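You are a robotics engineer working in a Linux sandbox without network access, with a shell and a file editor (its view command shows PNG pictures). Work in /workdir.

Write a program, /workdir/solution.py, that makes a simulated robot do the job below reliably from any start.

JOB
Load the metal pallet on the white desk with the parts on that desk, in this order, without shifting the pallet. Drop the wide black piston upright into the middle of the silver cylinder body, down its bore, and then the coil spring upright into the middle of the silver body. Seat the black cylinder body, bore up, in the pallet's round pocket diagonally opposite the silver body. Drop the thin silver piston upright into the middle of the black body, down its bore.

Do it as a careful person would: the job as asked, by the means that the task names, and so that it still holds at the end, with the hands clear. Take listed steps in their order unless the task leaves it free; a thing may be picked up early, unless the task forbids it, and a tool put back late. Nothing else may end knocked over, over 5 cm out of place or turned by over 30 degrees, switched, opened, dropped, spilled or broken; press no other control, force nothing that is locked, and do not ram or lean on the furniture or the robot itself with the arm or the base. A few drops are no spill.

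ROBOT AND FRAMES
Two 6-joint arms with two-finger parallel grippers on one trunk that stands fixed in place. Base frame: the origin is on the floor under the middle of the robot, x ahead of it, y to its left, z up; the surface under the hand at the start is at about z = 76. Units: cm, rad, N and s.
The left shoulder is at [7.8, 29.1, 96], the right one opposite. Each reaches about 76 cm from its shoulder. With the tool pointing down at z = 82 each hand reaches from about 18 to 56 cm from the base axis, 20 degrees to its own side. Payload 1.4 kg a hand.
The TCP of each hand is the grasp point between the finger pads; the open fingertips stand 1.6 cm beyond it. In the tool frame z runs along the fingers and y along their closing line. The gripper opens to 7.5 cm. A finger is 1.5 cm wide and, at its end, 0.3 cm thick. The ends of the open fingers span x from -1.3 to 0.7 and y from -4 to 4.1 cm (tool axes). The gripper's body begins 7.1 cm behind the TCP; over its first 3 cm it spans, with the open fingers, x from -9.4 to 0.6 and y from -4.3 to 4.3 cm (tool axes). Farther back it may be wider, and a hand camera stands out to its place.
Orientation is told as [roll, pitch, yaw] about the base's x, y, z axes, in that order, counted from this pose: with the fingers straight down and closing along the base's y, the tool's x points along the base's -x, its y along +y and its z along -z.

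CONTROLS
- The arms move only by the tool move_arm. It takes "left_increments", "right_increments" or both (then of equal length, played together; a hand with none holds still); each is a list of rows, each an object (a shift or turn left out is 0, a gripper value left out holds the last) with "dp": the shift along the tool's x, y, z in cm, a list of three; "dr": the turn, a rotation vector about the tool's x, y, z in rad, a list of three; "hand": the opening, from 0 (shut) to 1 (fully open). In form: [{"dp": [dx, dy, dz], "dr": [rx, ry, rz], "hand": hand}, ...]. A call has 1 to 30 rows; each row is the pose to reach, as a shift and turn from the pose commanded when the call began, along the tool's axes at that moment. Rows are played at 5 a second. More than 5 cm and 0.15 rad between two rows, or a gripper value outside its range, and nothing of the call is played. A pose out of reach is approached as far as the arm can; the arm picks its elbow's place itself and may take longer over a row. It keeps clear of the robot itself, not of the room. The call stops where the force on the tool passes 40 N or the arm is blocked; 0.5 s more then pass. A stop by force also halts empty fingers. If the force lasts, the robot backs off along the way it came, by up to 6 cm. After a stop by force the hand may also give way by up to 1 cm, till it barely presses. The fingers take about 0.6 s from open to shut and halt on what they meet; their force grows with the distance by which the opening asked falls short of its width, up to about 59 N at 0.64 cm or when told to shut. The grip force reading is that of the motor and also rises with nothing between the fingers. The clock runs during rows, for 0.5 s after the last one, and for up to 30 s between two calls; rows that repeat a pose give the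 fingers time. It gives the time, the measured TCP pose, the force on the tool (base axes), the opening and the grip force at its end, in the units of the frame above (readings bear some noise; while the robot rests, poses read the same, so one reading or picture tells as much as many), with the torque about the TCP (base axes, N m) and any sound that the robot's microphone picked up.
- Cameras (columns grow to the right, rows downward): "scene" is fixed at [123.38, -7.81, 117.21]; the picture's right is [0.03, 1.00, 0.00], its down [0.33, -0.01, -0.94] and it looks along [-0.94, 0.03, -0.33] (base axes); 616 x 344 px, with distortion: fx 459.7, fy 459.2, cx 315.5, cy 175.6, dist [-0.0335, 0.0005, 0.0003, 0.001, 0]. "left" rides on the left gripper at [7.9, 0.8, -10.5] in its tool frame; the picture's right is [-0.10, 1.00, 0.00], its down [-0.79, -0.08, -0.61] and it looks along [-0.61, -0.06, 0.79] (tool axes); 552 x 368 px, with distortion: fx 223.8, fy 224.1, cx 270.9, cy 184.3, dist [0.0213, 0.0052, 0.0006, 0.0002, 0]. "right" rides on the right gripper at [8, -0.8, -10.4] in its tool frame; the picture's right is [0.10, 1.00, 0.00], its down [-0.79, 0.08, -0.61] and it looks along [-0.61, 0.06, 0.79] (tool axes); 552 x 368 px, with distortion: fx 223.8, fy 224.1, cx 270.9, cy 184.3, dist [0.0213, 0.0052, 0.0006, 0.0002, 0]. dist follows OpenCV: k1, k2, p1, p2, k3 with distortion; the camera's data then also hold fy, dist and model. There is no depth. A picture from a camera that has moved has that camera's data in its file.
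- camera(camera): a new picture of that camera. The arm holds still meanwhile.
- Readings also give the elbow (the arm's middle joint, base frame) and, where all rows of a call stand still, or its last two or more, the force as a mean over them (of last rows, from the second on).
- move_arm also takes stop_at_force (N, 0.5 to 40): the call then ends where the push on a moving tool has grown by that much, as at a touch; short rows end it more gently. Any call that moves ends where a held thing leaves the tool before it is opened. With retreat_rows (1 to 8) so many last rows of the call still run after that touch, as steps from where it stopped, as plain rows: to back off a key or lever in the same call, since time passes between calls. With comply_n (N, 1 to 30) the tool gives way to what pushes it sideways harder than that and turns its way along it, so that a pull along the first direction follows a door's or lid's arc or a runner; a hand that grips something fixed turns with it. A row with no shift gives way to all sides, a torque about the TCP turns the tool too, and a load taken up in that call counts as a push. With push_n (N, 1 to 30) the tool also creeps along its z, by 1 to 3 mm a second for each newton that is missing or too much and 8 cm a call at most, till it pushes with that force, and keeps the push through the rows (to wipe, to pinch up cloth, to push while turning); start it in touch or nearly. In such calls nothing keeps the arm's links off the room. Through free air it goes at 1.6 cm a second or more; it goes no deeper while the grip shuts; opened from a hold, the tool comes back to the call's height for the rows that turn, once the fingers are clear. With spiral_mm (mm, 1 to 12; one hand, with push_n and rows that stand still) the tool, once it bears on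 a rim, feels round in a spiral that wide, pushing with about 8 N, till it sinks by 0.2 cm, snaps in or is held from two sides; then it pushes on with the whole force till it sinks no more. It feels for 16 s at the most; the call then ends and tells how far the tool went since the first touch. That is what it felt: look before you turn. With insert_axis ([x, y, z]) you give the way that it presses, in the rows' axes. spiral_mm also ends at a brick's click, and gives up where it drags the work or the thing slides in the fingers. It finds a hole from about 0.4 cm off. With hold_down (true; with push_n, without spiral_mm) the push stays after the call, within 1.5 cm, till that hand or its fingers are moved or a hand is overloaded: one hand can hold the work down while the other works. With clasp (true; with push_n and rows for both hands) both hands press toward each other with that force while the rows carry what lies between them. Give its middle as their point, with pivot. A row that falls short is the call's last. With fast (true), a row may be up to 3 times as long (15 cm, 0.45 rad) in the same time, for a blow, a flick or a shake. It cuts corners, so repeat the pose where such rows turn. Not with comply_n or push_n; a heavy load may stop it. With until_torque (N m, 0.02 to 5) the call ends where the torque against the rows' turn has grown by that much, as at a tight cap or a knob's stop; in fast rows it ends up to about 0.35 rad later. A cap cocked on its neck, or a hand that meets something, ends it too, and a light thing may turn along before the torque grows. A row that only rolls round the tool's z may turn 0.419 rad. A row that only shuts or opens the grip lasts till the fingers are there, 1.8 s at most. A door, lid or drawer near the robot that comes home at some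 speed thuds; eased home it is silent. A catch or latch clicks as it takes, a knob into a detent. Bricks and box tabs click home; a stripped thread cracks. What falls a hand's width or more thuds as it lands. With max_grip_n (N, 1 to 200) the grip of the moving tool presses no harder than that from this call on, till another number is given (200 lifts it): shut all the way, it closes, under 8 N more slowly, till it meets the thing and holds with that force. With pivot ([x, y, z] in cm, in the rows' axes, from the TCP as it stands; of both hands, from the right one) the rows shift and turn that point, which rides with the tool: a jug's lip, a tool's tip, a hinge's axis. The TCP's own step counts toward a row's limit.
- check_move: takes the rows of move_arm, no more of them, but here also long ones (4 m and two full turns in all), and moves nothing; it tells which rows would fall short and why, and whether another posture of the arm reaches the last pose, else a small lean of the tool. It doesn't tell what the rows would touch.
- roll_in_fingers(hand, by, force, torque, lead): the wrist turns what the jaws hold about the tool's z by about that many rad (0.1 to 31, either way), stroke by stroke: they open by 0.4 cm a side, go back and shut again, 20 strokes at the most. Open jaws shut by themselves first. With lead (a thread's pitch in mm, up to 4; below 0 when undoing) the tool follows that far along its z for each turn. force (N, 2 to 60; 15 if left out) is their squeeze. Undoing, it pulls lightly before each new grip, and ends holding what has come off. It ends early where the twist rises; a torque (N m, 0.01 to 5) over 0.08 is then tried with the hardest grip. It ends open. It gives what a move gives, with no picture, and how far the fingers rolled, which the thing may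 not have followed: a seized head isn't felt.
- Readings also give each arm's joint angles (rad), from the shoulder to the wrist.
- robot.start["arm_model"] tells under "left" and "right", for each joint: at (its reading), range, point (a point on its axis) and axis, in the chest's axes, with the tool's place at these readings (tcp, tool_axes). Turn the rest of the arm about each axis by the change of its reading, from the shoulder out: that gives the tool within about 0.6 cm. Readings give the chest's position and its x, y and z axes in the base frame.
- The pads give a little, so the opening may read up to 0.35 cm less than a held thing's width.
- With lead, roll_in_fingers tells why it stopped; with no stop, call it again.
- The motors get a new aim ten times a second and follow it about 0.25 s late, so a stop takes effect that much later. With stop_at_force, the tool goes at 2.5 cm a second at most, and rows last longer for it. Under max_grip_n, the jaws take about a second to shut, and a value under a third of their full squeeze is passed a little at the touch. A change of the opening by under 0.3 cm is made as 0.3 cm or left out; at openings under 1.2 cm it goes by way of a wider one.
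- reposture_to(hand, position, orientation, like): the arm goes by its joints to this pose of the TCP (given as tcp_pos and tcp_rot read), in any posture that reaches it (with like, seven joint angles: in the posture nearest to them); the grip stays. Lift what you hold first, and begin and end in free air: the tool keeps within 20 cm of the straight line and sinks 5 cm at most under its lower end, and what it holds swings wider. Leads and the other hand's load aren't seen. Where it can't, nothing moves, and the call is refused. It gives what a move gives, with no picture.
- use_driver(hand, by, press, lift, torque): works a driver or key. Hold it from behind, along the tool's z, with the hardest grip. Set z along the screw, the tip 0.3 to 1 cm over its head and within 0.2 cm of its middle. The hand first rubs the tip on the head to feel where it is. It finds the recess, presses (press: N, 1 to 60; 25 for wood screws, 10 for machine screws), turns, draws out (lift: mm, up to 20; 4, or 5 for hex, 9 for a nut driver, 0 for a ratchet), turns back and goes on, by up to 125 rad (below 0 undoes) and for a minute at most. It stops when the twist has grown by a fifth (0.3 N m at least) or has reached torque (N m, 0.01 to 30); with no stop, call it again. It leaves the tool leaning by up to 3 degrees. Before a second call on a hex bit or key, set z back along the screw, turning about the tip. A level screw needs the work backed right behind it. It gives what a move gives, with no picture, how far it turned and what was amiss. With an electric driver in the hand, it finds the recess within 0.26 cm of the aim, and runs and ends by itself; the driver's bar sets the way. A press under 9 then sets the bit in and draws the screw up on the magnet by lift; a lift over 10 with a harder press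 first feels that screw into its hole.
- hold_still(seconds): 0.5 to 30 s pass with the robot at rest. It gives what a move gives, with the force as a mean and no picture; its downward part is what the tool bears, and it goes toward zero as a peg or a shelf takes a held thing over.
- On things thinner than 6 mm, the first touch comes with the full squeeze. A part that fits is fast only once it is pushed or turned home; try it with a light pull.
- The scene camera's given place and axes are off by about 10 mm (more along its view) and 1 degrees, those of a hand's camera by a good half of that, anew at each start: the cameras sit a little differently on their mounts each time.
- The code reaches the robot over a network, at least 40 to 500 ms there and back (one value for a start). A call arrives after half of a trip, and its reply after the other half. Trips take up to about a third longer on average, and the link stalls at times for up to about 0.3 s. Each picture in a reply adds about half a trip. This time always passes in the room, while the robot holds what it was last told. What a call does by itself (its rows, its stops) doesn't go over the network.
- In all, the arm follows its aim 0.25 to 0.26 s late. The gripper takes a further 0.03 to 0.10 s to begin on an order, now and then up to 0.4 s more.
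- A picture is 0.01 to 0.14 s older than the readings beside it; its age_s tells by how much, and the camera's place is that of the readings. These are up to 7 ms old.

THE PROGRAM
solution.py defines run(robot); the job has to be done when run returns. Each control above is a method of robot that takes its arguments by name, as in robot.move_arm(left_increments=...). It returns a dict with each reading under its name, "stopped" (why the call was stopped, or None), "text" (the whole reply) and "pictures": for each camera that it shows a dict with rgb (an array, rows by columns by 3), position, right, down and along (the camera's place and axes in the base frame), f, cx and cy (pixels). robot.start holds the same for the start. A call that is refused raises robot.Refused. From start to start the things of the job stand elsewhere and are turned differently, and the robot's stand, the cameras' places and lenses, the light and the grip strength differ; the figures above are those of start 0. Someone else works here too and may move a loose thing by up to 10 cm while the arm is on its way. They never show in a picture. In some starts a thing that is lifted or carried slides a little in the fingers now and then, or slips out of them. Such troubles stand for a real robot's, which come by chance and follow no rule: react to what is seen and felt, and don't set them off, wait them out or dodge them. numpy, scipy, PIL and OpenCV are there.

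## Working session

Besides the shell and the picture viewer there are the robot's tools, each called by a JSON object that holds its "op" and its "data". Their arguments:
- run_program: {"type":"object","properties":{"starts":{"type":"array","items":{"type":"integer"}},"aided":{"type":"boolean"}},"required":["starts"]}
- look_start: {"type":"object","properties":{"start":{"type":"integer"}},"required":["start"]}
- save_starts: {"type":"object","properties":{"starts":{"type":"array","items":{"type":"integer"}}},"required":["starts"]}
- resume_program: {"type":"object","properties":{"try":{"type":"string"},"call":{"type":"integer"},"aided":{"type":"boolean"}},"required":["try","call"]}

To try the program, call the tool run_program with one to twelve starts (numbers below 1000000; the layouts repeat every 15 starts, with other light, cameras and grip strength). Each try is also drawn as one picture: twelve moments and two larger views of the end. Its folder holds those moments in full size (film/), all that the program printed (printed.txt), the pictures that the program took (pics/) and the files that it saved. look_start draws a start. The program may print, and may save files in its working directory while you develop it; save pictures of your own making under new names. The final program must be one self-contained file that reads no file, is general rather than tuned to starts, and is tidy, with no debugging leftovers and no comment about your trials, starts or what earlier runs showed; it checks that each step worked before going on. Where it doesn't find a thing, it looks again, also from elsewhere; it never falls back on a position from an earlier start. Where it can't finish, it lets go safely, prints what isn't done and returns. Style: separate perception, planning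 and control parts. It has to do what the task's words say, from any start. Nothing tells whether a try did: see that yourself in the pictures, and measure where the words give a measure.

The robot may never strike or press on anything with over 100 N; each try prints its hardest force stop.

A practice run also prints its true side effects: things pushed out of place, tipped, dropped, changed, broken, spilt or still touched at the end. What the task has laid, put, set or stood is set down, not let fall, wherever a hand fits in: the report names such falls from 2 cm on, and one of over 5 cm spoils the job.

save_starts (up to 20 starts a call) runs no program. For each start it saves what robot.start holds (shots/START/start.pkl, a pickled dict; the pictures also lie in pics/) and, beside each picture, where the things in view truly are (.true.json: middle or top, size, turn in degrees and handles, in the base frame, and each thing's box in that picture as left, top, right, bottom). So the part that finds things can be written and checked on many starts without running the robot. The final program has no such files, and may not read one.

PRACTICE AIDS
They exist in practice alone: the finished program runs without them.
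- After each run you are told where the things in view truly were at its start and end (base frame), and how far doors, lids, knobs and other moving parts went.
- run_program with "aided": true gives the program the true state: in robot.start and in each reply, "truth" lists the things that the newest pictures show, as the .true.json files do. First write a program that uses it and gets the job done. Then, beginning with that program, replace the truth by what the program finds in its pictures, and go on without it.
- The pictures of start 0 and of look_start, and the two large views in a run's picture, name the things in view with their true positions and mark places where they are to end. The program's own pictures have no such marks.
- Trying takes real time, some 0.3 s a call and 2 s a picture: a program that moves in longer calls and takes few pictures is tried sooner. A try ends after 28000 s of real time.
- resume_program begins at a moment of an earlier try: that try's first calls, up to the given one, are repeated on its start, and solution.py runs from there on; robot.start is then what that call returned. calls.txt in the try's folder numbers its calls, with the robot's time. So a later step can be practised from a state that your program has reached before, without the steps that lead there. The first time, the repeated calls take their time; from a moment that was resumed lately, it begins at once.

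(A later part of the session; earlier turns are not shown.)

```bash
cd /workdir; cat src/h_job.py
```

```text
# ======================================================================================================================
# The job
# ======================================================================================================================

ATTEMPTS = 6
LANDINGS = ((0, 0), (0.3, 0), (0.3, 0.2), (0.3, -0.2), (0.6, 0))    # how much farther short of a hole, how far aside


class Job:
    def __init__(self, robot):
        self.robot, self.world = robot, World(robot.start)
        self.watcher = Watcher(robot, self.world)
        self.hands = {side: Hand(robot, self.world, side) for side in self.world.arms}
        self.hand = None             # the one that has the desk
        self.glow_before = np.inf    # of the silver body's bore, before the spring is in

    def use(self, side):
        """Gives the desk to one arm and parks the other."""
        if self.hand is not self.hands[side]:
            self.hands["left" if side == "right" else "right"].park()
            self.hand = self.hands[side]
        return self.hand

    # ---- Finding things

    def view_of(self, point, swing=0.0, elevation=1.0, distance=20.0, sides=None, mount=False):
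        """A view of the point from a hand, by choice the one in use; from the scene camera if no hand gets there."""
        for side in sides or sorted(self.hands, key=lambda side: self.hands[side] is not self.hand):
            joints = viewpoint(self.world, side, point, swing, elevation, distance)
            if joints is not None:
                with suppress(Trouble):    # a picture from short of the viewpoint serves too
                    self.use(side).travel(joints, SAFE_HEIGHT, FULL_OPENING)
                return self.watcher.snap(side, mount)
        return self.watcher.snap("scene")

    def survey(self):
        """Finds the pallet, learns both arms' errors by looking at it from several sides, and finds the parts."""
        views = [self.watcher.snap("scene")]
        for point in lookouts(DESK_MIDDLE):
            if PALLET not in self.watcher.known:
                self.view_of(point, distance=35, mount=True)
        if PALLET not in self.watcher.known:
            raise Trouble("the pallet wasn't found")
        for side in self.hands:
            for swing, elevation, distance in ((0, 0.95, 32), (0.5, 0.9, 26), (-0.5, 0.9, 26), (0, 0.6, 22)):
                middle = carry(self.world.pose(PALLET), PLATE_TOP * Z)
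                views.append(self.view_of(middle, swing, elevation, distance, [side], mount=True))
        views = [view for view in views if view.pallet is not None]
        for part in PARTS_BY_PLAINNESS:
            self.search(part, views)

    def last_place(self, part):
        return self.world.pose(part if part in self.world.frames else PALLET)[:3, 3]

    def search(self, part, views):
        """Looks at likely places, and round about the last one, until two views agree on where the part is."""
        visited, round_about = [], lookouts(self.last_place(part))
        while round_about:
            places = self.watcher.likely_places(views, part)
            if places and places[0][0] >= 2:
                return self.watcher.stand(part, np.r_[places[0][1][:2, 3], DESK_Z])
            fresh = [place[:3, 3] for _, place in places[:1]
                     if all(np.linalg.norm(place[:3, 3] - old) > 2 for old in visited)]
            visited.append(fresh[0] if fresh and len(visited) < 12 else round_about.pop(0))
            views.append(self.view_of(visited[-1], swing=0.3 * (-1) ** len(visited), distance=24))

    def review(self, part):
        """Checks from above the part and from the scene camera that the loose parts are where they were."""
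        loose, views, seen = self.watcher.loose_parts(), [], set()
        for take in (lambda: self.view_of(self.last_place(part)), lambda: self.watcher.snap("scene")):
            views.append(take())
            seen |= {thing for thing in loose if self.watcher.track(views[-1], thing, NUDGED).quality >= thing.clarity}
        lost = [thing for thing in PARTS_BY_PLAINNESS if (thing is part or thing in loose) and thing not in seen]
        for thing in lost:
            self.watcher.forget(thing)
        for thing in lost:
            self.search(thing, views)
        return part in self.watcher.known

    # ---- Handling a part

    def mouth(self, step):
        return carry(self.world.pose(step.host), [*step.centre, step.rim])

    def holds(self, part):
        return abs(self.hand.arm.width - part.grip_width + 0.1) < 0.25

    def check_hold(self, part):
        if not self.holds(part):
            raise Trouble(f"the {part.name} isn't between the fingers")

    def grasp(self, part):
        self.hand.set_width(0, max_grip_n=part.squeeze)
        self.check_hold(part)
        self.world.hand_over(part, self.hand.side, sigmas([0.03, 0.1, 0.02], [0.03, 0.015, 1e-4]))

    def pick(self, part, plan):
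        hand = self.hand

        def grip(height):
            return shifted(grip_pose(part, self.world.pose(part)[:3, 3], plan.pick_heading, plan.pitch), height * Z)

        def confirm():
            view = self.watcher.snap(hand.side)
            for thing in self.watcher.loose_parts():
                near = np.linalg.norm(self.world.pose(thing)[:3, 3] - plan.origin) < 8
                if near and self.watcher.track(view, thing, NUDGED).is_missing(0.25, 15 if thing is part else 40):
                    raise Trouble(f"the {thing.name} isn't where it was")

        hover = comfortable(hand.arm, grip(6))
        if hover is None:
            raise Trouble(f"the {part.name} is out of reach")
        hand.travel(hover, SAFE_HEIGHT, opening_for(part))
        confirm()
        hand.go(grip(2.5))
        confirm()
        hand.settle(grip(2.5), [0.25, 0.2, 0.5])
        hand.nudge(grip(0)[:3, 3] - hand.tool()[:3, 3], twist_between(hand.tool(), grip(0))[4])
        self.watcher.look(hand.side, part, NUDGED)
        hand.settle(grip(0), [0.15, 0.1, 0.15], tries=8)
        self.grasp(part)
        self.watcher.look(hand.side, part)
        hand.rise(1.5)
        self.check_hold(part)
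        self.watcher.look(hand.side, part)

    def carry_to(self, part, place, heading, tilt=0.0):
        """Takes the held part over everything on the desk to above the place."""
        hand, height = self.hand, max(CARRY_HEIGHT, place[2] + 2)
        above = entry_pose(self.world.pose(part, hand.side), np.r_[place[:2], height], heading, tilt)
        hand.go(shifted(hand.tool(), (CARRY_HEIGHT - self.world.pose(part)[2, 3]) * Z), above)
        self.check_hold(part)

    def insert(self, step, plan):
        """Sets the held part on the rim a little short of its hole and feels it in."""
        hand, part, ahead = self.hand, step.part, level(plan.place_heading)
        first_hold = self.world.pose(part, hand.side)

        def entry(offset):
            held = self.world.pose(part, hand.side)
            return entry_pose(held, self.mouth(step) + offset, plan.place_heading, plan.tilt)

        def foot():
            """From the hole's mouth. A slide in the fingers isn't allowed to pass for depth."""
            height = max(self.world.pose(part)[2, 3], (hand.tool() @ first_hold)[2, 3])
            return np.r_[self.world.pose(part)[:2, 3], height] - self.mouth(step)

        self.carry_to(part, self.mouth(step) - step.short * ahead, plan.place_heading, plan.tilt)
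        self.watcher.look(hand.side, part, SLID)
        for farther, aside in LANDINGS:
            landing = aside * np.cross(Z, ahead) - (step.short + farther) * ahead
            hand.go(entry(landing + 0.7 * Z), step=0.6)
            self.check_hold(part)
            self.watcher.look(hand.side, part, SLID)
            hand.settle(entry(landing + 0.7 * Z), [0.3, 0.12, 0.45], tries=2)
            if self.feel_in(step, foot, landing, ahead, 0.45 + farther):
                return
            hand.nudge((self.mouth(step)[2] + 0.8 - self.world.pose(part)[2, 3]) * Z, learn=False)
        raise Trouble(f"the {part.name} doesn't go in")

    def finger_gap(self, step):
        return fingertip_height(self.hand.tool()) - self.mouth(step)[2]

    def feel_in(self, step, foot, landing, ahead, overshoot):
        """Rubs the part over the rim until it sinks; then brings the fingertips clear of the rim. Tells if it's in."""
        rim = None
        for _ in islice(self.hand.rub(lambda: landing - foot(), ahead, step.press), 14):
            self.check_hold(step.part)
            rim = max(foot()[2], -0.15) if rim is None else rim
            if rim - foot()[2] > step.depth or foot() @ ahead > overshoot:
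                break
        sunk = rim - foot()[2] > step.depth
        self.hand.relax()
        for _ in range(3):
            if sunk and self.finger_gap(step) < 0.15:
                self.hand.nudge((0.3 - self.finger_gap(step)) * Z, learn=False)
        return sunk and rim - foot()[2] > step.depth - 0.2

    def release(self, step):
        """Lets the part drop, and feels over the bore for it. If it still stands there, takes it again."""
        hand, part, opening = self.hand, step.part, step.part.grip_width + 0.8
        perch = np.r_[self.world.pose(part)[:2, 3], self.mouth(step)[2]]
        if hand.set_width(opening) < opening - 0.2:    # the fingers bear on the bore, and would lift the body by it
            hand.set_width(hand.arm.width - 0.3)
        self.watcher.seat(step)
        if part is not BLACK_BODY:
            hand.rise(max(0.0, 0.6 - self.finger_gap(step)))
            perched = hand.set_width(0, max_grip_n=part.squeeze) > 0.25
            hand.set_width(opening)
            if perched:
                self.watcher.stand(part, perch)
                hand.settle(shifted(hand.tool(), (part.grip_height - self.finger_gap(step)) * Z), [0.2, 0.2, 0.15])
                return self.grasp(part)
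        hand.rise(3.5)

    def unwedge(self, step):
        """Strokes toward the bore's middle from all sides, just over the rim. A piston that leans there drops home."""
        plan = plan_strokes(self.world, self.mouth(step) + 0.25 * Z, self.watcher.known)
        if plan is None:
            raise Trouble(f"no hand can stroke the {step.part.name} upright")
        side, heading, pitch = plan
        hand = self.use(side)

        def tips(ahead, height):
            return fingertip_pose(self.mouth(step) + ahead * level(heading) + height * Z, heading, pitch)

        hand.travel(comfortable(hand.arm, tips(0, 2.2), bend=0), SAFE_HEIGHT)
        for start, opening in ((STROKE, 0), (-STROKE, 0), (0, 3)):
            hand.go(tips(start, 1.5), width=opening)
            self.watcher.snap(side)
            hand.go(tips(start, 0.5), step=0.6)
            hand.settle(tips(start, 0.25), [0.25, 0.15, 0.1], tries=6)
            if start:
                hand.nudge(-0.9 * start * level(heading), learn=False)
            else:
                hand.set_width(step.part.grip_width + 0.15)
                hand.set_width(opening)
            hand.rise(1.3)

    def let_go(self, part, plan):
        """Frees the hand after trouble. A part that it still holds is put back where it was taken."""
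        hand = self.hand
        if self.world.is_held(part):
            if self.holds(part):
                with suppress(Trouble):
                    self.carry_to(part, plan.origin, plan.pick_heading)
                    down = entry_pose(self.world.pose(part, hand.side), plan.origin, plan.pick_heading, 0.0)
                    hand.go(shifted(down, 0.8 * Z))
                    hand.settle(down, [0.5, 0.5, 0.1])
            self.watcher.stand(part, np.r_[self.world.pose(part)[:2, 3], DESK_Z])
        with suppress(Trouble):
            hand.set_width(max(hand.arm.width, opening_for(part)))
            hand.rise(4)

    # ---- The steps

    def is_loaded(self, step):
        """Looks into the step's hole."""
        view = self.view_of(self.mouth(step), elevation=1.05, distance=17)
        if step.part is BLACK_BODY:
            return self.watcher.shows_seated(view, step)
        if step.part is SPRING:
            return self.watcher.bore_glow(view, step) > self.glow_before + 0.045
        self.glow_before = self.watcher.bore_glow(view, step)
        return self.watcher.shows_stem(view, step)

    def is_home(self, step):
        """Checks a part that was let go in its hole. A piston that isn't seen upright there gets a second chance."""
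        if self.is_loaded(step):
            return True
        if step.part not in (WIDE_PISTON, THIN_PISTON):
            return False
        self.unwedge(step)
        return self.is_loaded(step)

    def transfer(self, step):
        """One attempt at taking the part to its hole. Tells whether the part left the fingers there."""
        part = step.part
        others = [thing for thing in self.watcher.known if thing is not part]
        plan = plan_transfer(self.world, part, self.mouth(step), step.tilt, others)
        if plan is None:
            raise Trouble(f"no hand can take the {part.name} to its place")
        self.use(plan.side)
        try:
            self.pick(part, plan)
            for _ in range(3):
                self.insert(step, plan)
                self.release(step)
                if not self.world.is_held(part):
                    return True
            raise Trouble(f"the {part.name} stays on the rim")
        except Trouble as trouble:
            print(f"Trying again: {trouble}.")
            left_there = not self.holds(part) and np.linalg.norm((self.last_place(part) - self.mouth(step))[:2]) < 2
            self.let_go(part, plan)
            return left_there

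    def load(self, step):
        felt_in = False
        for _ in range(ATTEMPTS):
            try:
                if not self.review(step.part):
                    if felt_in and step.part is not BLACK_BODY:
                        print(f"The {step.part.name} isn't seen in its bore, but was felt in and lies nowhere else.")
                        return self.watcher.seat(step)
                    raise Trouble(f"the {step.part.name} wasn't found")
                left_there = self.transfer(step)
                felt_in = self.world.parent(step.part) is step.host
                if left_there and self.is_home(step):
                    return self.watcher.seat(step)
            except Trouble as trouble:
                print(f"Trying again: {trouble}.")
        raise Trouble(f"the {step.part.name} couldn't be loaded")

    def run(self):
        remaining = list(STEPS)
        try:
            self.survey()
            while remaining:
                self.load(remaining[0])
                print(f"The {remaining.pop(0).part.name} is loaded.")
            if not self.is_loaded(SEAT_BLACK_BODY):    # feeling the thin piston in can cock it
                remaining.append(SEAT_BLACK_BODY)
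                self.load(SEAT_BLACK_BODY)
        except Trouble as trouble:
            print(f"Stopping: {trouble}. Not loaded: {', '.join(step.part.name for step in remaining)}.")
        if self.hand:
            with suppress(Trouble):
                self.hand.park()


def run(robot):
    Job(robot).run()
```

```bash
cd /workdir; cat src/b_shapes.py src/e_planning.py src/f_control.py; cat dev/x6.py dev/build.py dev/x1.py dev/v9.py
```

```text
# The pallet's frame lies on the desk under its middle; a part's frame lies in the middle of its foot.
POCKETS = np.array([[-3.3, 5.75], [3.3, -5.75], [3.3, 5.75], [-3.3, -5.75]])
SILVER_POCKET, BLACK_POCKET = POCKETS[:2]
PLATE_TOP, POCKET_FLOOR, SILVER_TOP = 4.06, 3.4, 5.9
DARK = (1, 0, 0)


def pallet_shape():
    shape = Shape(spacing=0.5)
    shape.add_prism(octagon(5.46, 8.25, 0.91), 2.75, PLATE_TOP, top=(0.2, -0.4, 0.6), bottom=(0, -1, 0))
    shape.add_prism(octagon(6.06, 8.76, 1.0), 1.05, 2.24, top=DARK, bottom=(0.4, 0, 0), sides=DARK)
    for centre in POCKETS[1:]:
        shape.add_mark(circle(2.05, centre), PLATE_TOP, -0.7)
    shape.add_mark(np.array([[5.15, -2.78], [5.15, 2.78], [3.82, 2.78], [3.82, -2.78]]), PLATE_TOP, 0.4)
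    shape.add_mark(circle(0.22, count=8), PLATE_TOP, -0.7)
    shape.add_prism(circle(2.0, SILVER_POCKET), PLATE_TOP, SILVER_TOP, top=(0, 0, 0.6), sides=(0.4, 0.4, 0))
    for radius, weight in ((1.7, -0.5), (1.25, 1), (1.05, -1)):
        shape.add_mark(circle(radius, SILVER_POCKET, 24), SILVER_TOP, weight)
    return shape


def black_piston_shape():
    shape = Shape(spacing=0.15)
    shape.add_prism(circle(0.99), 0, 0.4, top=DARK, bottom=DARK, sides=DARK)
    shape.add_prism(circle(0.395, count=20), 0.4, 2.04, top=DARK, sides=DARK)
    return shape


def silver_piston_shape():
    shape = Shape(spacing=0.15, shine=0.7)
    shape.add_prism(circle(0.8), 0, 0.4, top=(0.6, 0, 0.4), bottom=DARK, sides=(0.6, 0, 0))
    shape.add_prism(circle(0.39, count=20), 0.4, 2.04, top=(0.6, 0, 0.4), sides=(1, 0.4, 0))
    return shape


def spring_shape():
    shape = Shape(spacing=0.15)
    shape.add_prism(circle(0.75), 0, 1.4, top=DARK, bottom=DARK, sides=(0.7, 0, 0))
    return shape


def black_body_shape():
    shape = Shape(spacing=0.25)
    shape.add_prism(circle(2.0, count=48), 0, 2.2, top=(1, 0, 0.3), bottom=DARK, sides=DARK)
    for radius, weight in ((1.7, -0.3), (1.25, 0.7), (0.85, -0.7)):
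        shape.add_mark(circle(radius, count=24), 2.2, weight)
    return shape


def stem_top_shape():
    shape = Shape(spacing=0.1)
    shape.add_mark(circle(0.36, count=20), 2.05, 1)
    return shape


# A finger in the tool's axes, with y counted outward from its pad: the outline that the hand's camera sees.
FINGER_OUTLINE = np.array([[-4.92, 0, -4.0], [-0.52, 0, 1.6], [0.67, 0, 1.6], [0.67, 0.26, 1.6], [0.67, 0.74, -1.07],
                           [0.67, 1.76, -3.5]])
FINGER_ROOT = np.array([[0.67, 0, -7.1], [0.67, 2.6, -7.1], [0.67, 2.2, -4.5], [-7.2, 0, -7.1], [-7.2, 2.0, -7.1]])


def box(low, high):
    return Solid([[x, y, z] for x in (low[0], high[0]) for y in (low[1], high[1]) for z in (low[2], high[2])])


def gripper_shape(width):
    shape = Shape(spacing=0.15)
    eye = np.array([8.0, 0, -10.5])
    for sign in (1, -1):
        outline, root = ((a + width / 2 * Y) * [1, sign, 1] for a in (FINGER_OUTLINE, FINGER_ROOT))
        for start, end in zip(outline, outline[1:]):
            facing = unit(eye - start)
            outward = sign * unit(np.cross(facing, end - start))
            shape.add_edge(start, end, facing, facing + 0.01 * outward, (0, 0, -1))
        shape.solids.append(Solid(np.vstack([outline, root])))
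    shape.solids.append(box((-9.4, -5, -12), (1.0, 5, -4.3)))
    return shape


@dataclass(eq=False)
class Thing:
    name: str
    shape: Shape
    height: float
    clarity: float              # the least quality of a fit that counts as seeing it where it is expected
    likeness: float             # the same where it isn't
    tone: tuple = ()            # the range of its brightness over the desk's
    grip_width: float = 0.0     # its thickness between the pads
    grip_height: float = 0.0    # of the fingertips over its foot
    squeeze: float = 0.0


PALLET = Thing("pallet", pallet_shape(), SILVER_TOP, 0.45, 0.55)
WIDE_PISTON = Thing("wide black piston", black_piston_shape(), 2.1, 0.55, 0.68, (0, 0.45), 0.8, 1.2, 20)
SPRING = Thing("coil spring", spring_shape(), 1.4, 0.45, 0.68, (0.35, 0.82), 1.5, 0.75, 12)
BLACK_BODY = Thing("black cylinder body", black_body_shape(), 2.2, 0.5, 0.55, (0, 0.45), 4.0, 1.05, 25)
THIN_PISTON = Thing("thin silver piston", silver_piston_shape(), 2.1, 0.45, 0.48, (0.48, 1.0), 0.8, 1.2, 20)
PARTS_BY_PLAINNESS = (BLACK_BODY, WIDE_PISTON, SPRING, THIN_PISTON)
PLATE, STEM_TOP = PALLET.shape.solids[0], stem_top_shape()


@dataclass
class Step:
    """A part and the round hole that it goes into. The hole's place and heights are told in its host's frame."""
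    part: Thing
    host: Thing
    centre: np.ndarray
    rim: float
    floor: float
    tilt: float     # by which the part's far edge is lowered as it enters
    short: float    # how far short of the hole it's set on the rim
    press: float    # N
    depth: float    # by how much it has to sink to count as in


DROP_WIDE_PISTON = Step(WIDE_PISTON, PALLET, SILVER_POCKET, SILVER_TOP, 3.75, 0.1, 0.45, 1.2, 0.35)
DROP_SPRING = Step(SPRING, PALLET, SILVER_POCKET, SILVER_TOP, 4.15, 0.03, 0.1, 0.6, 0.2)
SEAT_BLACK_BODY = Step(BLACK_BODY, PALLET, BLACK_POCKET, PLATE_TOP, POCKET_FLOOR, 0.05, 0.45, 1.2, 0.35)
DROP_THIN_PISTON = Step(THIN_PISTON, BLACK_BODY, np.zeros(2), 2.2, 0.3, 0.1, 0.45, 1.2, 0.35)
STEPS = (DROP_WIDE_PISTON, DROP_SPRING, SEAT_BLACK_BODY, DROP_THIN_PISTON)


# ======================================================================================================================
# Planning
# ======================================================================================================================

FULL_OPENING = 7.5
SAFE_HEIGHT = DESK_Z + 11      # of a tool that travels
CARRY_HEIGHT = DESK_Z + 7.2    # of a part's foot over the pallet
STROKE = 1.8                   # how far from a bore's middle the fingertips begin to stroke a piston upright
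DESK_MIDDLE = np.array([56.0, 0, DESK_Z])
PAD_POINT = np.array([-0.05, 0, 1.0])    # where a part's axis is to cross the pads
CAMERA_BLOCK = box((6.6, -2.2, -13.0), (9.4, 2.2, -10.0))
PARKED = np.array([0.1, 0.2, 1.5, 1.3, 1.57, 0])


def attitude(heading, pitch):
    """The tool's axes with the closing line level and the fingers leaning toward the heading by the pitch."""
    return rotation(heading * Z) @ rotation(-pitch * Y) @ TOOL_DOWN


def heading_of(tool):
    return np.arctan2(-tool[0, 1], tool[1, 1])


def level(heading):
    return np.array([np.cos(heading), np.sin(heading), 0])


def bearing(arm, point):
    return np.arctan2(*(point - arm.kinematics.points[0])[1::-1])


def grip_pose(part, foot, heading, pitch):
    axes = attitude(heading, pitch)
    tip_drop = (axes @ (PAD_POINT - FINGER_OUTLINE[1:3]).T)[2].max()
    return pose(foot + (part.grip_height + tip_drop) * Z - axes @ PAD_POINT, axes)


def fingertip_pose(point, heading, pitch):
    """The tool's pose that has the lowest corners of the fingertips about the point."""
    axes = attitude(heading, pitch)
    return pose(point - axes @ FINGER_OUTLINE[2], axes)


def fingertip_height(tool):
    return carry(tool, FINGER_OUTLINE[1:3])[:, 2].min()


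def opening_for(part):
    return min(FULL_OPENING, part.grip_width + 2.0)


def between(a, b, share):
    return a @ moved(share * twist_between(a, b))


def comfortable(arm, target, seed=None, bend=0.45):
    """Joint readings for the target that keep off the joints' limits and bend the elbow that much, or None."""
    if seed is None:
        seed = np.array([-bearing(arm, target[:3, 3]), 0.9, 1.3, 0.5, 1.57, 0])
    joints = arm.joints_for(target, seed)
    if joints is None or joints[2] < bend:
        return None
    return joints if ((joints > arm.kinematics.low + 0.04) & (joints < arm.kinematics.high - 0.04)).all() else None


class Clearance:
    """How near a hand comes to the desk and to some things."""

    def __init__(self, world, things, width):
        shape = gripper_shape(width)
        self.hand = shape.solids + [CAMERA_BLOCK]
        self.probes = np.vstack([shape.edges[::2, :3]] + [solid.corners for solid in self.hand])
        self.obstacles = [Solid(carry(world.pose(thing), solid.corners))
                          for thing in things for solid in thing.shape.solids]
        self.corners = np.vstack([solid.corners for solid in self.obstacles])

    def at(self, tool):
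        probes, corners = carry(tool, self.probes), carry(inverse(tool), self.corners)
        return min([probes[:, 2].min() - DESK_Z] + [solid.distance(probes).min() for solid in self.obstacles]
                   + [solid.distance(corners).min() for solid in self.hand])

    def hides(self, eye, point):
        return any(solid.entry(eye, point[None], 0.2)[0] < 1 for solid in self.obstacles)


@dataclass
class Plan:
    cost: float
    side: str
    origin: np.ndarray
    pitch: float
    pick_heading: float
    place_heading: float
    tilt: float


def posture_cost(arm, tool, clearance, lift):
    """How ill an arm suits a pose that it comes down to from some way above; inf if it can't or mustn't be there."""
    low = comfortable(arm, tool)
    high = None if low is None else comfortable(arm, shifted(tool, lift * Z), low)
    if high is None:
        return np.inf
    gap = min(clearance.at(tool), clearance.at(shifted(tool, 1.5 * Z)))
    if gap < 0.15:
        return np.inf
    return 4 * max(0, 1.15 - min(low[2], high[2])) ** 2 + 6 * max(0, 0.5 - gap)


def best_heading(arm, point, cost_of):
    costs = []
    for swing in (0, 0.2, -0.2, 0.4, -0.4, 0.65, -0.65, 0.9, -0.9, 1.2, -1.2):
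        if costs and min(costs)[0] <= 0.5 * swing ** 2:
            break
        heading = bearing(arm, point) + swing
        costs.append((cost_of(heading) + 0.5 * swing ** 2, heading))
    return min(costs)


def entry_pose(held, mouth, heading, tilt):
    """The tool's pose that puts the held part's foot at the mouth, with its far edge lowered by the tilt."""
    axis = held[:3, 2]
    upright = attitude(heading, np.arctan2(-axis[0], -axis[2]))
    axes = rotation(tilt * np.cross(Z, level(heading))) @ upright
    return pose(mouth - axes @ held[:3, 3], axes)


def plan_transfer(world, part, mouth, tilt, others):
    """The arm, pitch and headings with which to take a standing part to the mouth of a hole; None if there are none."""
    foot = world.pose(part)[:3, 3]
    picking, placing = Clearance(world, others, opening_for(part)), Clearance(world, others, part.grip_width + 1)
    best = Plan(np.inf, "", foot, 0, 0, 0, 0)
    for pitch in np.radians([39, 35, 43, 30, 46, 49, 25, 52, 20, 54, 15, 56]):
        held = inverse(grip_pose(part, np.zeros(3), 0, pitch))
        for side, arm in world.arms.items():
            def pick_cost(heading):
                tool = grip_pose(part, foot, heading, pitch)
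                hidden = picking.hides(carry(tool, world.pose((side, "camera"), side)[:3, 3]), foot + 0.3 * Z)
                return posture_cost(arm, tool, picking, 6.0) + 1.5 * hidden

            cost = 4 * (pitch - 0.65) ** 2
            if cost < best.cost:
                extra, pick_heading = best_heading(arm, foot, pick_cost)
                cost += extra
            for lean in sorted({tilt, 0.5 * tilt, 0.0}, reverse=True):
                so_far = cost + 5 * (tilt - lean)
                if so_far < best.cost:
                    extra, place_heading = best_heading(arm, mouth, lambda heading: posture_cost(
                        arm, entry_pose(held, mouth, heading, lean), placing, 3.0))
                    if so_far + extra < best.cost:
                        best = Plan(so_far + extra, side, foot, pitch, pick_heading, place_heading, lean)
    return best if best.side else None


def plan_strokes(world, middle, things):
    """The arm, heading and pitch with which the fingertips can stroke to and fro through a point; or None."""
    clearance, options = Clearance(world, things, 3.0), []
    for side, arm in world.arms.items():
        for pitch in np.radians([40, 47, 53, 58, 63]):
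            cost, heading = best_heading(arm, middle, lambda heading: max(
                posture_cost(arm, fingertip_pose(middle + way * level(heading), heading, pitch), clearance, 2.0)
                for way in (STROKE, -STROKE)))
            options.append((cost + 4 * (pitch - 0.65) ** 2, side, heading, pitch))
    return min(options)[1:] if min(options)[0] < np.inf else None


def viewpoint(world, side, point, swing, elevation, distance):
    """Joint readings from which the hand's camera sees the point below the fingers, about as asked; or None."""
    arm = world.arms[side]
    heading = bearing(arm, point) + swing
    eye_in_tool = world.pose((side, "camera"), side)[:3, 3]
    for retreat in range(20):
        angle, away = elevation - 0.025 * retreat, distance + 0.7 * retreat
        axes = attitude(heading, 1.22 - angle)
        eye = point + away * (np.sin(angle) * Z - np.cos(angle) * level(heading))
        tool = pose(eye - axes @ eye_in_tool, axes)
        joints = comfortable(arm, shifted(tool, max(0, SAFE_HEIGHT - tool[2, 3]) * Z), bend=0.72)
        if joints is not None:
            return joints
    return None


def lookouts(centre):
    """Points on the desk from over which to search: the centre, then two rings round it."""
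    spots = np.vstack([centre[:2], circle(10, centre[:2], 4), circle(22, centre[:2], 6)])
    return list(at_height(np.clip(spots, [34, -24], [76, 30]), DESK_Z))


# ======================================================================================================================
# Control
# ======================================================================================================================

class Trouble(Exception):
    """Something went wrong that the motion at hand can't put right."""


class Hand:
    """Drives one arm. Its joints trail their command by their friction, so each is led by that much."""
    FRICTION = np.array([3, 14, 6, 5, 4, 4.5]) / 1000
    NOTICEABLE = np.array([1.5, 2, 2, 3, 3, 3]) / 1000
    STIFFNESS = np.array([80, 80, 80, 10, 10, 10])    # N m per rad
    WAG = 0.04 * np.outer([1, 0, -1, 0] * 2, [0, 0, 0, 0, 1, 0])

    def __init__(self, robot, world, side):
        self.robot, self.world, self.side, self.arm = robot, world, side, world.arms[side]
        self.command, self.aim = self.arm.read_pose, self.arm.joints
        self.bias = np.zeros(6)

    def tool(self):
        return self.arm.tool()

    def play(self, path, width=None, **options):
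        """Sends the joints along a path of commands, in rows that are as short as the robot wants them."""
        poses, last = [], self.aim
        for joints in path:
            step = twist_between(self.arm.kinematics.forward(last), self.arm.kinematics.forward(joints))
            count = 1 + int(max(np.linalg.norm(step[:3]) / 3, np.linalg.norm(step[3:]) / 0.1,
                                np.abs(joints - last).max() / 0.1))
            poses += [self.arm.kinematics.forward(last + (joints - last) * (i + 1) / count) for i in range(count)]
            last = joints
        for first in range(0, len(poses), 30):
            twists = [twist_between(self.command, target) for target in poses[first:first + 30]]
            rows = [{"dp": twist[:3].tolist(), "dr": twist[3:].tolist()} for twist in twists]
            if width is not None:
                rows[0]["hand"] = float(np.clip(width / FULL_OPENING, 0, 1))
            try:
                reading = self.robot.move_arm(**{self.side + "_increments": rows}, **options)
            except self.robot.Refused as refusal:
                raise Trouble(f"the {self.side} arm refused a move: {refusal}") from refusal
            self.world.take(reading)
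            self.command = poses[first:first + 30][-1]
            if reading["stopped"] or any("out of reach" in key for key in reading):
                self.anchor(reading)
                raise Trouble(f"the {self.side} arm was stopped: {reading['stopped'] or 'out of reach'}")
        self.aim = last

    def anchor(self, reading):
        """A stop leaves the commanded pose unknown; this commands the arm to where it stands."""
        self.command, self.aim = self.arm.read_pose, self.arm.joints
        with suppress(self.robot.Refused):
            self.world.take(self.robot.reposture_to(
                hand=self.side, position=reading[self.side + "_tcp_pos"], orientation=reading[self.side + "_tcp_rot"],
                like=reading[self.side + "_joint angles"]))

    def set_width(self, width, **options):
        self.play([self.aim] * 3, width, **options)
        return self.arm.width

    def relax(self):
        """Stops pressing."""
        self.play([self.arm.joints + self.bias] * 2)

    def follow(self, path, width=None, learn=True):
        """Takes the joints' readings along a path. A joint that has nowhere to go keeps its lead."""
        commands, lead = [], self.aim - self.arm.joints
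        for start, end in zip([self.arm.joints] + path, path):
            drive = np.clip((end - start) / self.NOTICEABLE, -1, 1)
            lead = lead + drive ** 2 * (self.bias + np.sign(drive) * self.FRICTION - lead)
            commands.append(end + lead)
        self.play(commands + commands[-1:], width)
        if np.abs(path[-1] - self.arm.joints).max() > 0.03:    # a stretched arm swings on for a while
            self.play(commands[-1:] * 5)
        if learn:
            self.bias += 0.3 * drive ** 2 * np.clip(path[-1] - self.arm.joints, -0.01, 0.01)

    def rates(self):
        """How each joint shifts the fingertips and pitches the tool."""
        tool, points, axes = self.arm.kinematics.chain(self.arm.joints + self.arm.error(self.arm.torque))
        return np.c_[np.cross(axes, carry(tool, 2 * Z) - points), axes @ tool[:3, 1]]

    def joint_step(self, shift, tilt=0.0):
        """The joints' share in a short move. The base joint, which has the most play, is left alone."""
        return np.r_[0, np.linalg.solve(self.rates()[1:5].T, np.r_[shift, tilt]), 0]

    def nudge(self, shift, tilt=0.0, learn=True):
        step, count = self.joint_step(shift, tilt), 1 + int(np.linalg.norm(shift) / 0.5)
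        self.follow([self.arm.joints + step * (i + 1) / count for i in range(count)], learn=learn)

    def rub(self, miss, ahead, press):
        """Shifts by the miss onto a surface and presses on it, then creeps ahead, wagging sideways.

        Yields after each stroke. The miss is asked for again and again, to steer out its sideways part.
        """
        load = press * self.rates()[:, 2] / 100 / self.STIFFNESS
        lead = self.bias + np.sign(self.joint_step(ahead - Z)) * self.FRICTION - load
        command = self.arm.joints + self.joint_step(miss()) + lead
        command[[0, 5]] = self.aim[[0, 5]]
        left, shares = np.cross(Z, ahead), np.linspace(0, 1, len(self.WAG) + 1)[1:, None]
        self.play(self.aim + np.minimum(2 * shares, 1) * (command - self.aim) + (shares > 0.5) * self.WAG)
        while True:
            yield
            drift = miss() @ left
            stride = self.joint_step(0.5 * drift * left + (0.25 if abs(drift) < 0.3 else 0.1) * ahead)
            self.play(command + shares * stride + self.WAG)
            command = command + stride

    def line(self, targets, step):
        path, start = [], self.tool()
        for target in targets:
            twist = twist_between(start, target)
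            count = 1 + int(max(np.linalg.norm(twist[:3]) / step, np.linalg.norm(twist[3:]) / 0.08))
            for i in range(count):
                joints = self.arm.joints_for(between(start, target, (i + 1) / count), path[-1] if path else None)
                if joints is None:
                    raise Trouble(f"the {self.side} arm can't reach its aim")
                path.append(joints)
            start = target
        return path

    def go(self, *targets, step=1.5, width=None):
        """Takes the tool along straight lines."""
        self.follow(self.line(targets, step), width)

    def rise(self, height, step=0.7):
        """Goes up, and back toward the shoulder too where the arm is stretched too far for that."""
        back = -level(bearing(self.arm, self.tool()[:3, 3]))
        targets = [shifted(self.tool(), height * (Z + share * back)) for share in (0, 0.3, 0.6, 1)]
        self.go(next((target for target in targets if self.arm.joints_for(target) is not None), targets[0]), step=step)

    def settle(self, target, tolerance, tries=4):
        """Corrects the fingertips' place until it is within the tolerances (ahead, sideways, up) of the target's."""
        for _ in range(tries):
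            miss = carry(target, 2 * Z) - carry(self.tool(), 2 * Z)
            if (np.abs(rotation(-heading_of(target) * Z) @ miss) < tolerance).all():
                return
            if np.linalg.norm(miss[:2]) > 0.7:
                self.go(target)
            else:
                self.nudge(miss, twist_between(self.tool(), target)[4])

    def travel(self, joints, floor, width=None):
        """Goes to a far posture by the joints, keeping the tool above the floor on the way."""
        if self.tool()[2, 3] < floor - 1:
            self.rise(floor - self.tool()[2, 3], step=1.5)
        path, here, kinematics = [], self.arm.joints, self.arm.kinematics
        floor = min(floor - self.tool()[2, 3] + self.arm.read_pose[2, 3], kinematics.forward(joints)[2, 3])
        for share in np.linspace(0, 1, 3 + int(np.abs(joints - here).max() / 0.1))[1:]:
            point = here + share * (joints - here)
            tool = kinematics.forward(point)
            lack = floor - tool[2, 3]
            raised = kinematics.solve(shifted(tool, lack * Z), point) if lack > 0.3 else None
            path.append(point if raised is None else raised)
        self.follow(path, width)

    def park(self):
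        outward = -1 if self.side == "left" else 1
        self.travel(PARKED * [outward, 1, 1, 1, 1, 1], SAFE_HEIGHT)


# resume in the wedged state: rebuild the estimate from the recorded try of the same start
class Stop(BaseException): pass
class Replay:
    class Refused(Exception): pass
    def __init__(s,D): s.D=D; s.start=D['start']; s.n=0
    def __getattr__(s,name):
        def f(**kw):
            n,k,r=s.D['rec'][s.n]; s.n+=1; assert n==name,(s.n,n,name); return r
        return f
def run(robot):
    D=pickle.load(open('/workdir/runs/023_start111/rec.pkl','rb')); rp=CUR['robot']=Rec(Replay(D)); job=Job(rp); job.survey(); REC.clear()
    def body(r):
        job.robot=job.watcher.robot=r
        job.world.take(robot.start)
        for h in job.hands.values(): h.robot=r; h.command,h.aim=h.arm.read_pose,h.arm.joints; h.anchor(robot.start)
        job.hand=job.hands['right']
        for st in STEPS: job.watcher.seat(st)
        CUR['step']=DROP_THIN_PISTON
        job.is_loaded(SEAT_BLACK_BODY)
        _print('home',job.is_home(DROP_THIN_PISTON)); job.hand.park()
    main(robot,body)
@wrap(Hand,'play')
def _(f,s,*a,**k):
    r=f(s,*a,**k)
    if CUR.get('step'):
        t=s.tool(); T=CUR['robot'].truth
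        P_('      tip',(rotation(-heading_of(t)*Z)@(carry(t,FINGER_OUTLINE[2])-CUR['job'].mouth(CUR['step']))*10).round(1),[(T[TN[p]]['centre'],T[TN[p]]['tilt']) for p in (CUR['step'].part,BLACK_BODY) if TN[p] in T])
    return r
import glob,sys
src=''.join(open(f).read() for f in sorted(glob.glob('/workdir/src/[a-z]_*.py'))).rstrip()+'\n'
open('/workdir/dev/sol.py','w').write(src)
if len(sys.argv)>1:
    extra='' if sys.argv[1]=='final' else '\n\n'+open('/workdir/dev/dbg.py').read()+open('/workdir/dev/'+sys.argv[1]).read()
    open('/workdir/solution.py','w').write(src+extra)
def run(robot): main(robot,lambda r:Job(r).run())
import sys,re,pickle,glob,cv2,numpy as np
from sol import *
np.set_printoptions(precision=2,suppress=True,linewidth=220)
def arc(x0):
    s=Shape(spacing=0.1); s.add_mark(circle(0.36,count=36),2.05,1); s.edges=s.edges[s.edges[:,0]>x0]; return s
A=[arc(-1),arc(0.0),arc(0.15)]
def meas(data,place):
    P=Picture(data); eye=inverse(place)[:3,3]; place=place@pose(axes=rotation(np.arctan2(-eye[1],-eye[0])*Z))
    return [Matcher(P,a).fit(place,np.diag(sigmas(0.06,0.001)**2)).quality for a in A]+[np.degrees(np.arctan2(eye[2]-2,np.hypot(*eye[:2])))]
R={k:[] for k in ('wide','thin','wide0','thin0','wedged')}
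for d in sorted(glob.glob('../runs/01[789]*')+glob.glob('../runs/02[037]*')):
    D=pickle.load(open(d+'/rec.pkl','rb')); L=open(d+'/log.txt').read(); part=None; body=None; last=[]
    for l in L.splitlines():
        m=re.search(r'===== (\w+)',l)
        if m: part=m.group(1)
        m=re.match(r'\[(\d+)\] (stem|seated) (\w+)',l)
        if not m: continue
        n=int(m.group(1)); F=[f for f in D['fits'] if f['n']==n]; pal=[f for f in F if f['name']=='pallet'][-1]
        if '027' in d: R['wedged'].append(meas(pal['data'],pal['post']@pose([*BLACK_POCKET,3.7]))); continue
        if m.group(2)=='seated':
            if part=='black' and m.group(3)=='True': R['thin0'].append(meas(pal['data'],F[-1]['post']@pose([0,0,.3]))); body=inverse(pal['post'])@F[-1]['post']
        else:
            empty=m.group(3)=='False' and '019' in d
            if part=='wide': R['wide0' if empty else 'wide'].append(meas(pal['data'],pal['post']@pose([*SILVER_POCKET,3.75])))
            else: R['thin0' if empty else 'thin'].append(meas(pal['data'],pal['post']@body@pose([0,0,.3])))
    for f in D['fits']:
        if f['n']<19 and f['name']=='pallet' and f['source']!='scene' and f['q']>.6 and '027' not in d:
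            eye=inverse(f['post'])[:3,3]-[*SILVER_POCKET,5.9]
            if np.linalg.norm(eye)<29 and eye[2]/np.linalg.norm(eye)>.5: R['wide0'].append(meas(f['data'],f['post']@pose([*SILVER_POCKET,3.75])))
for k,v in R.items():
    v=np.sort(np.array(v),0); print(k,len(v)); print((v[:5] if k in ('wide','thin') else v[::-1][:5]).T, np.median(v,0))
```

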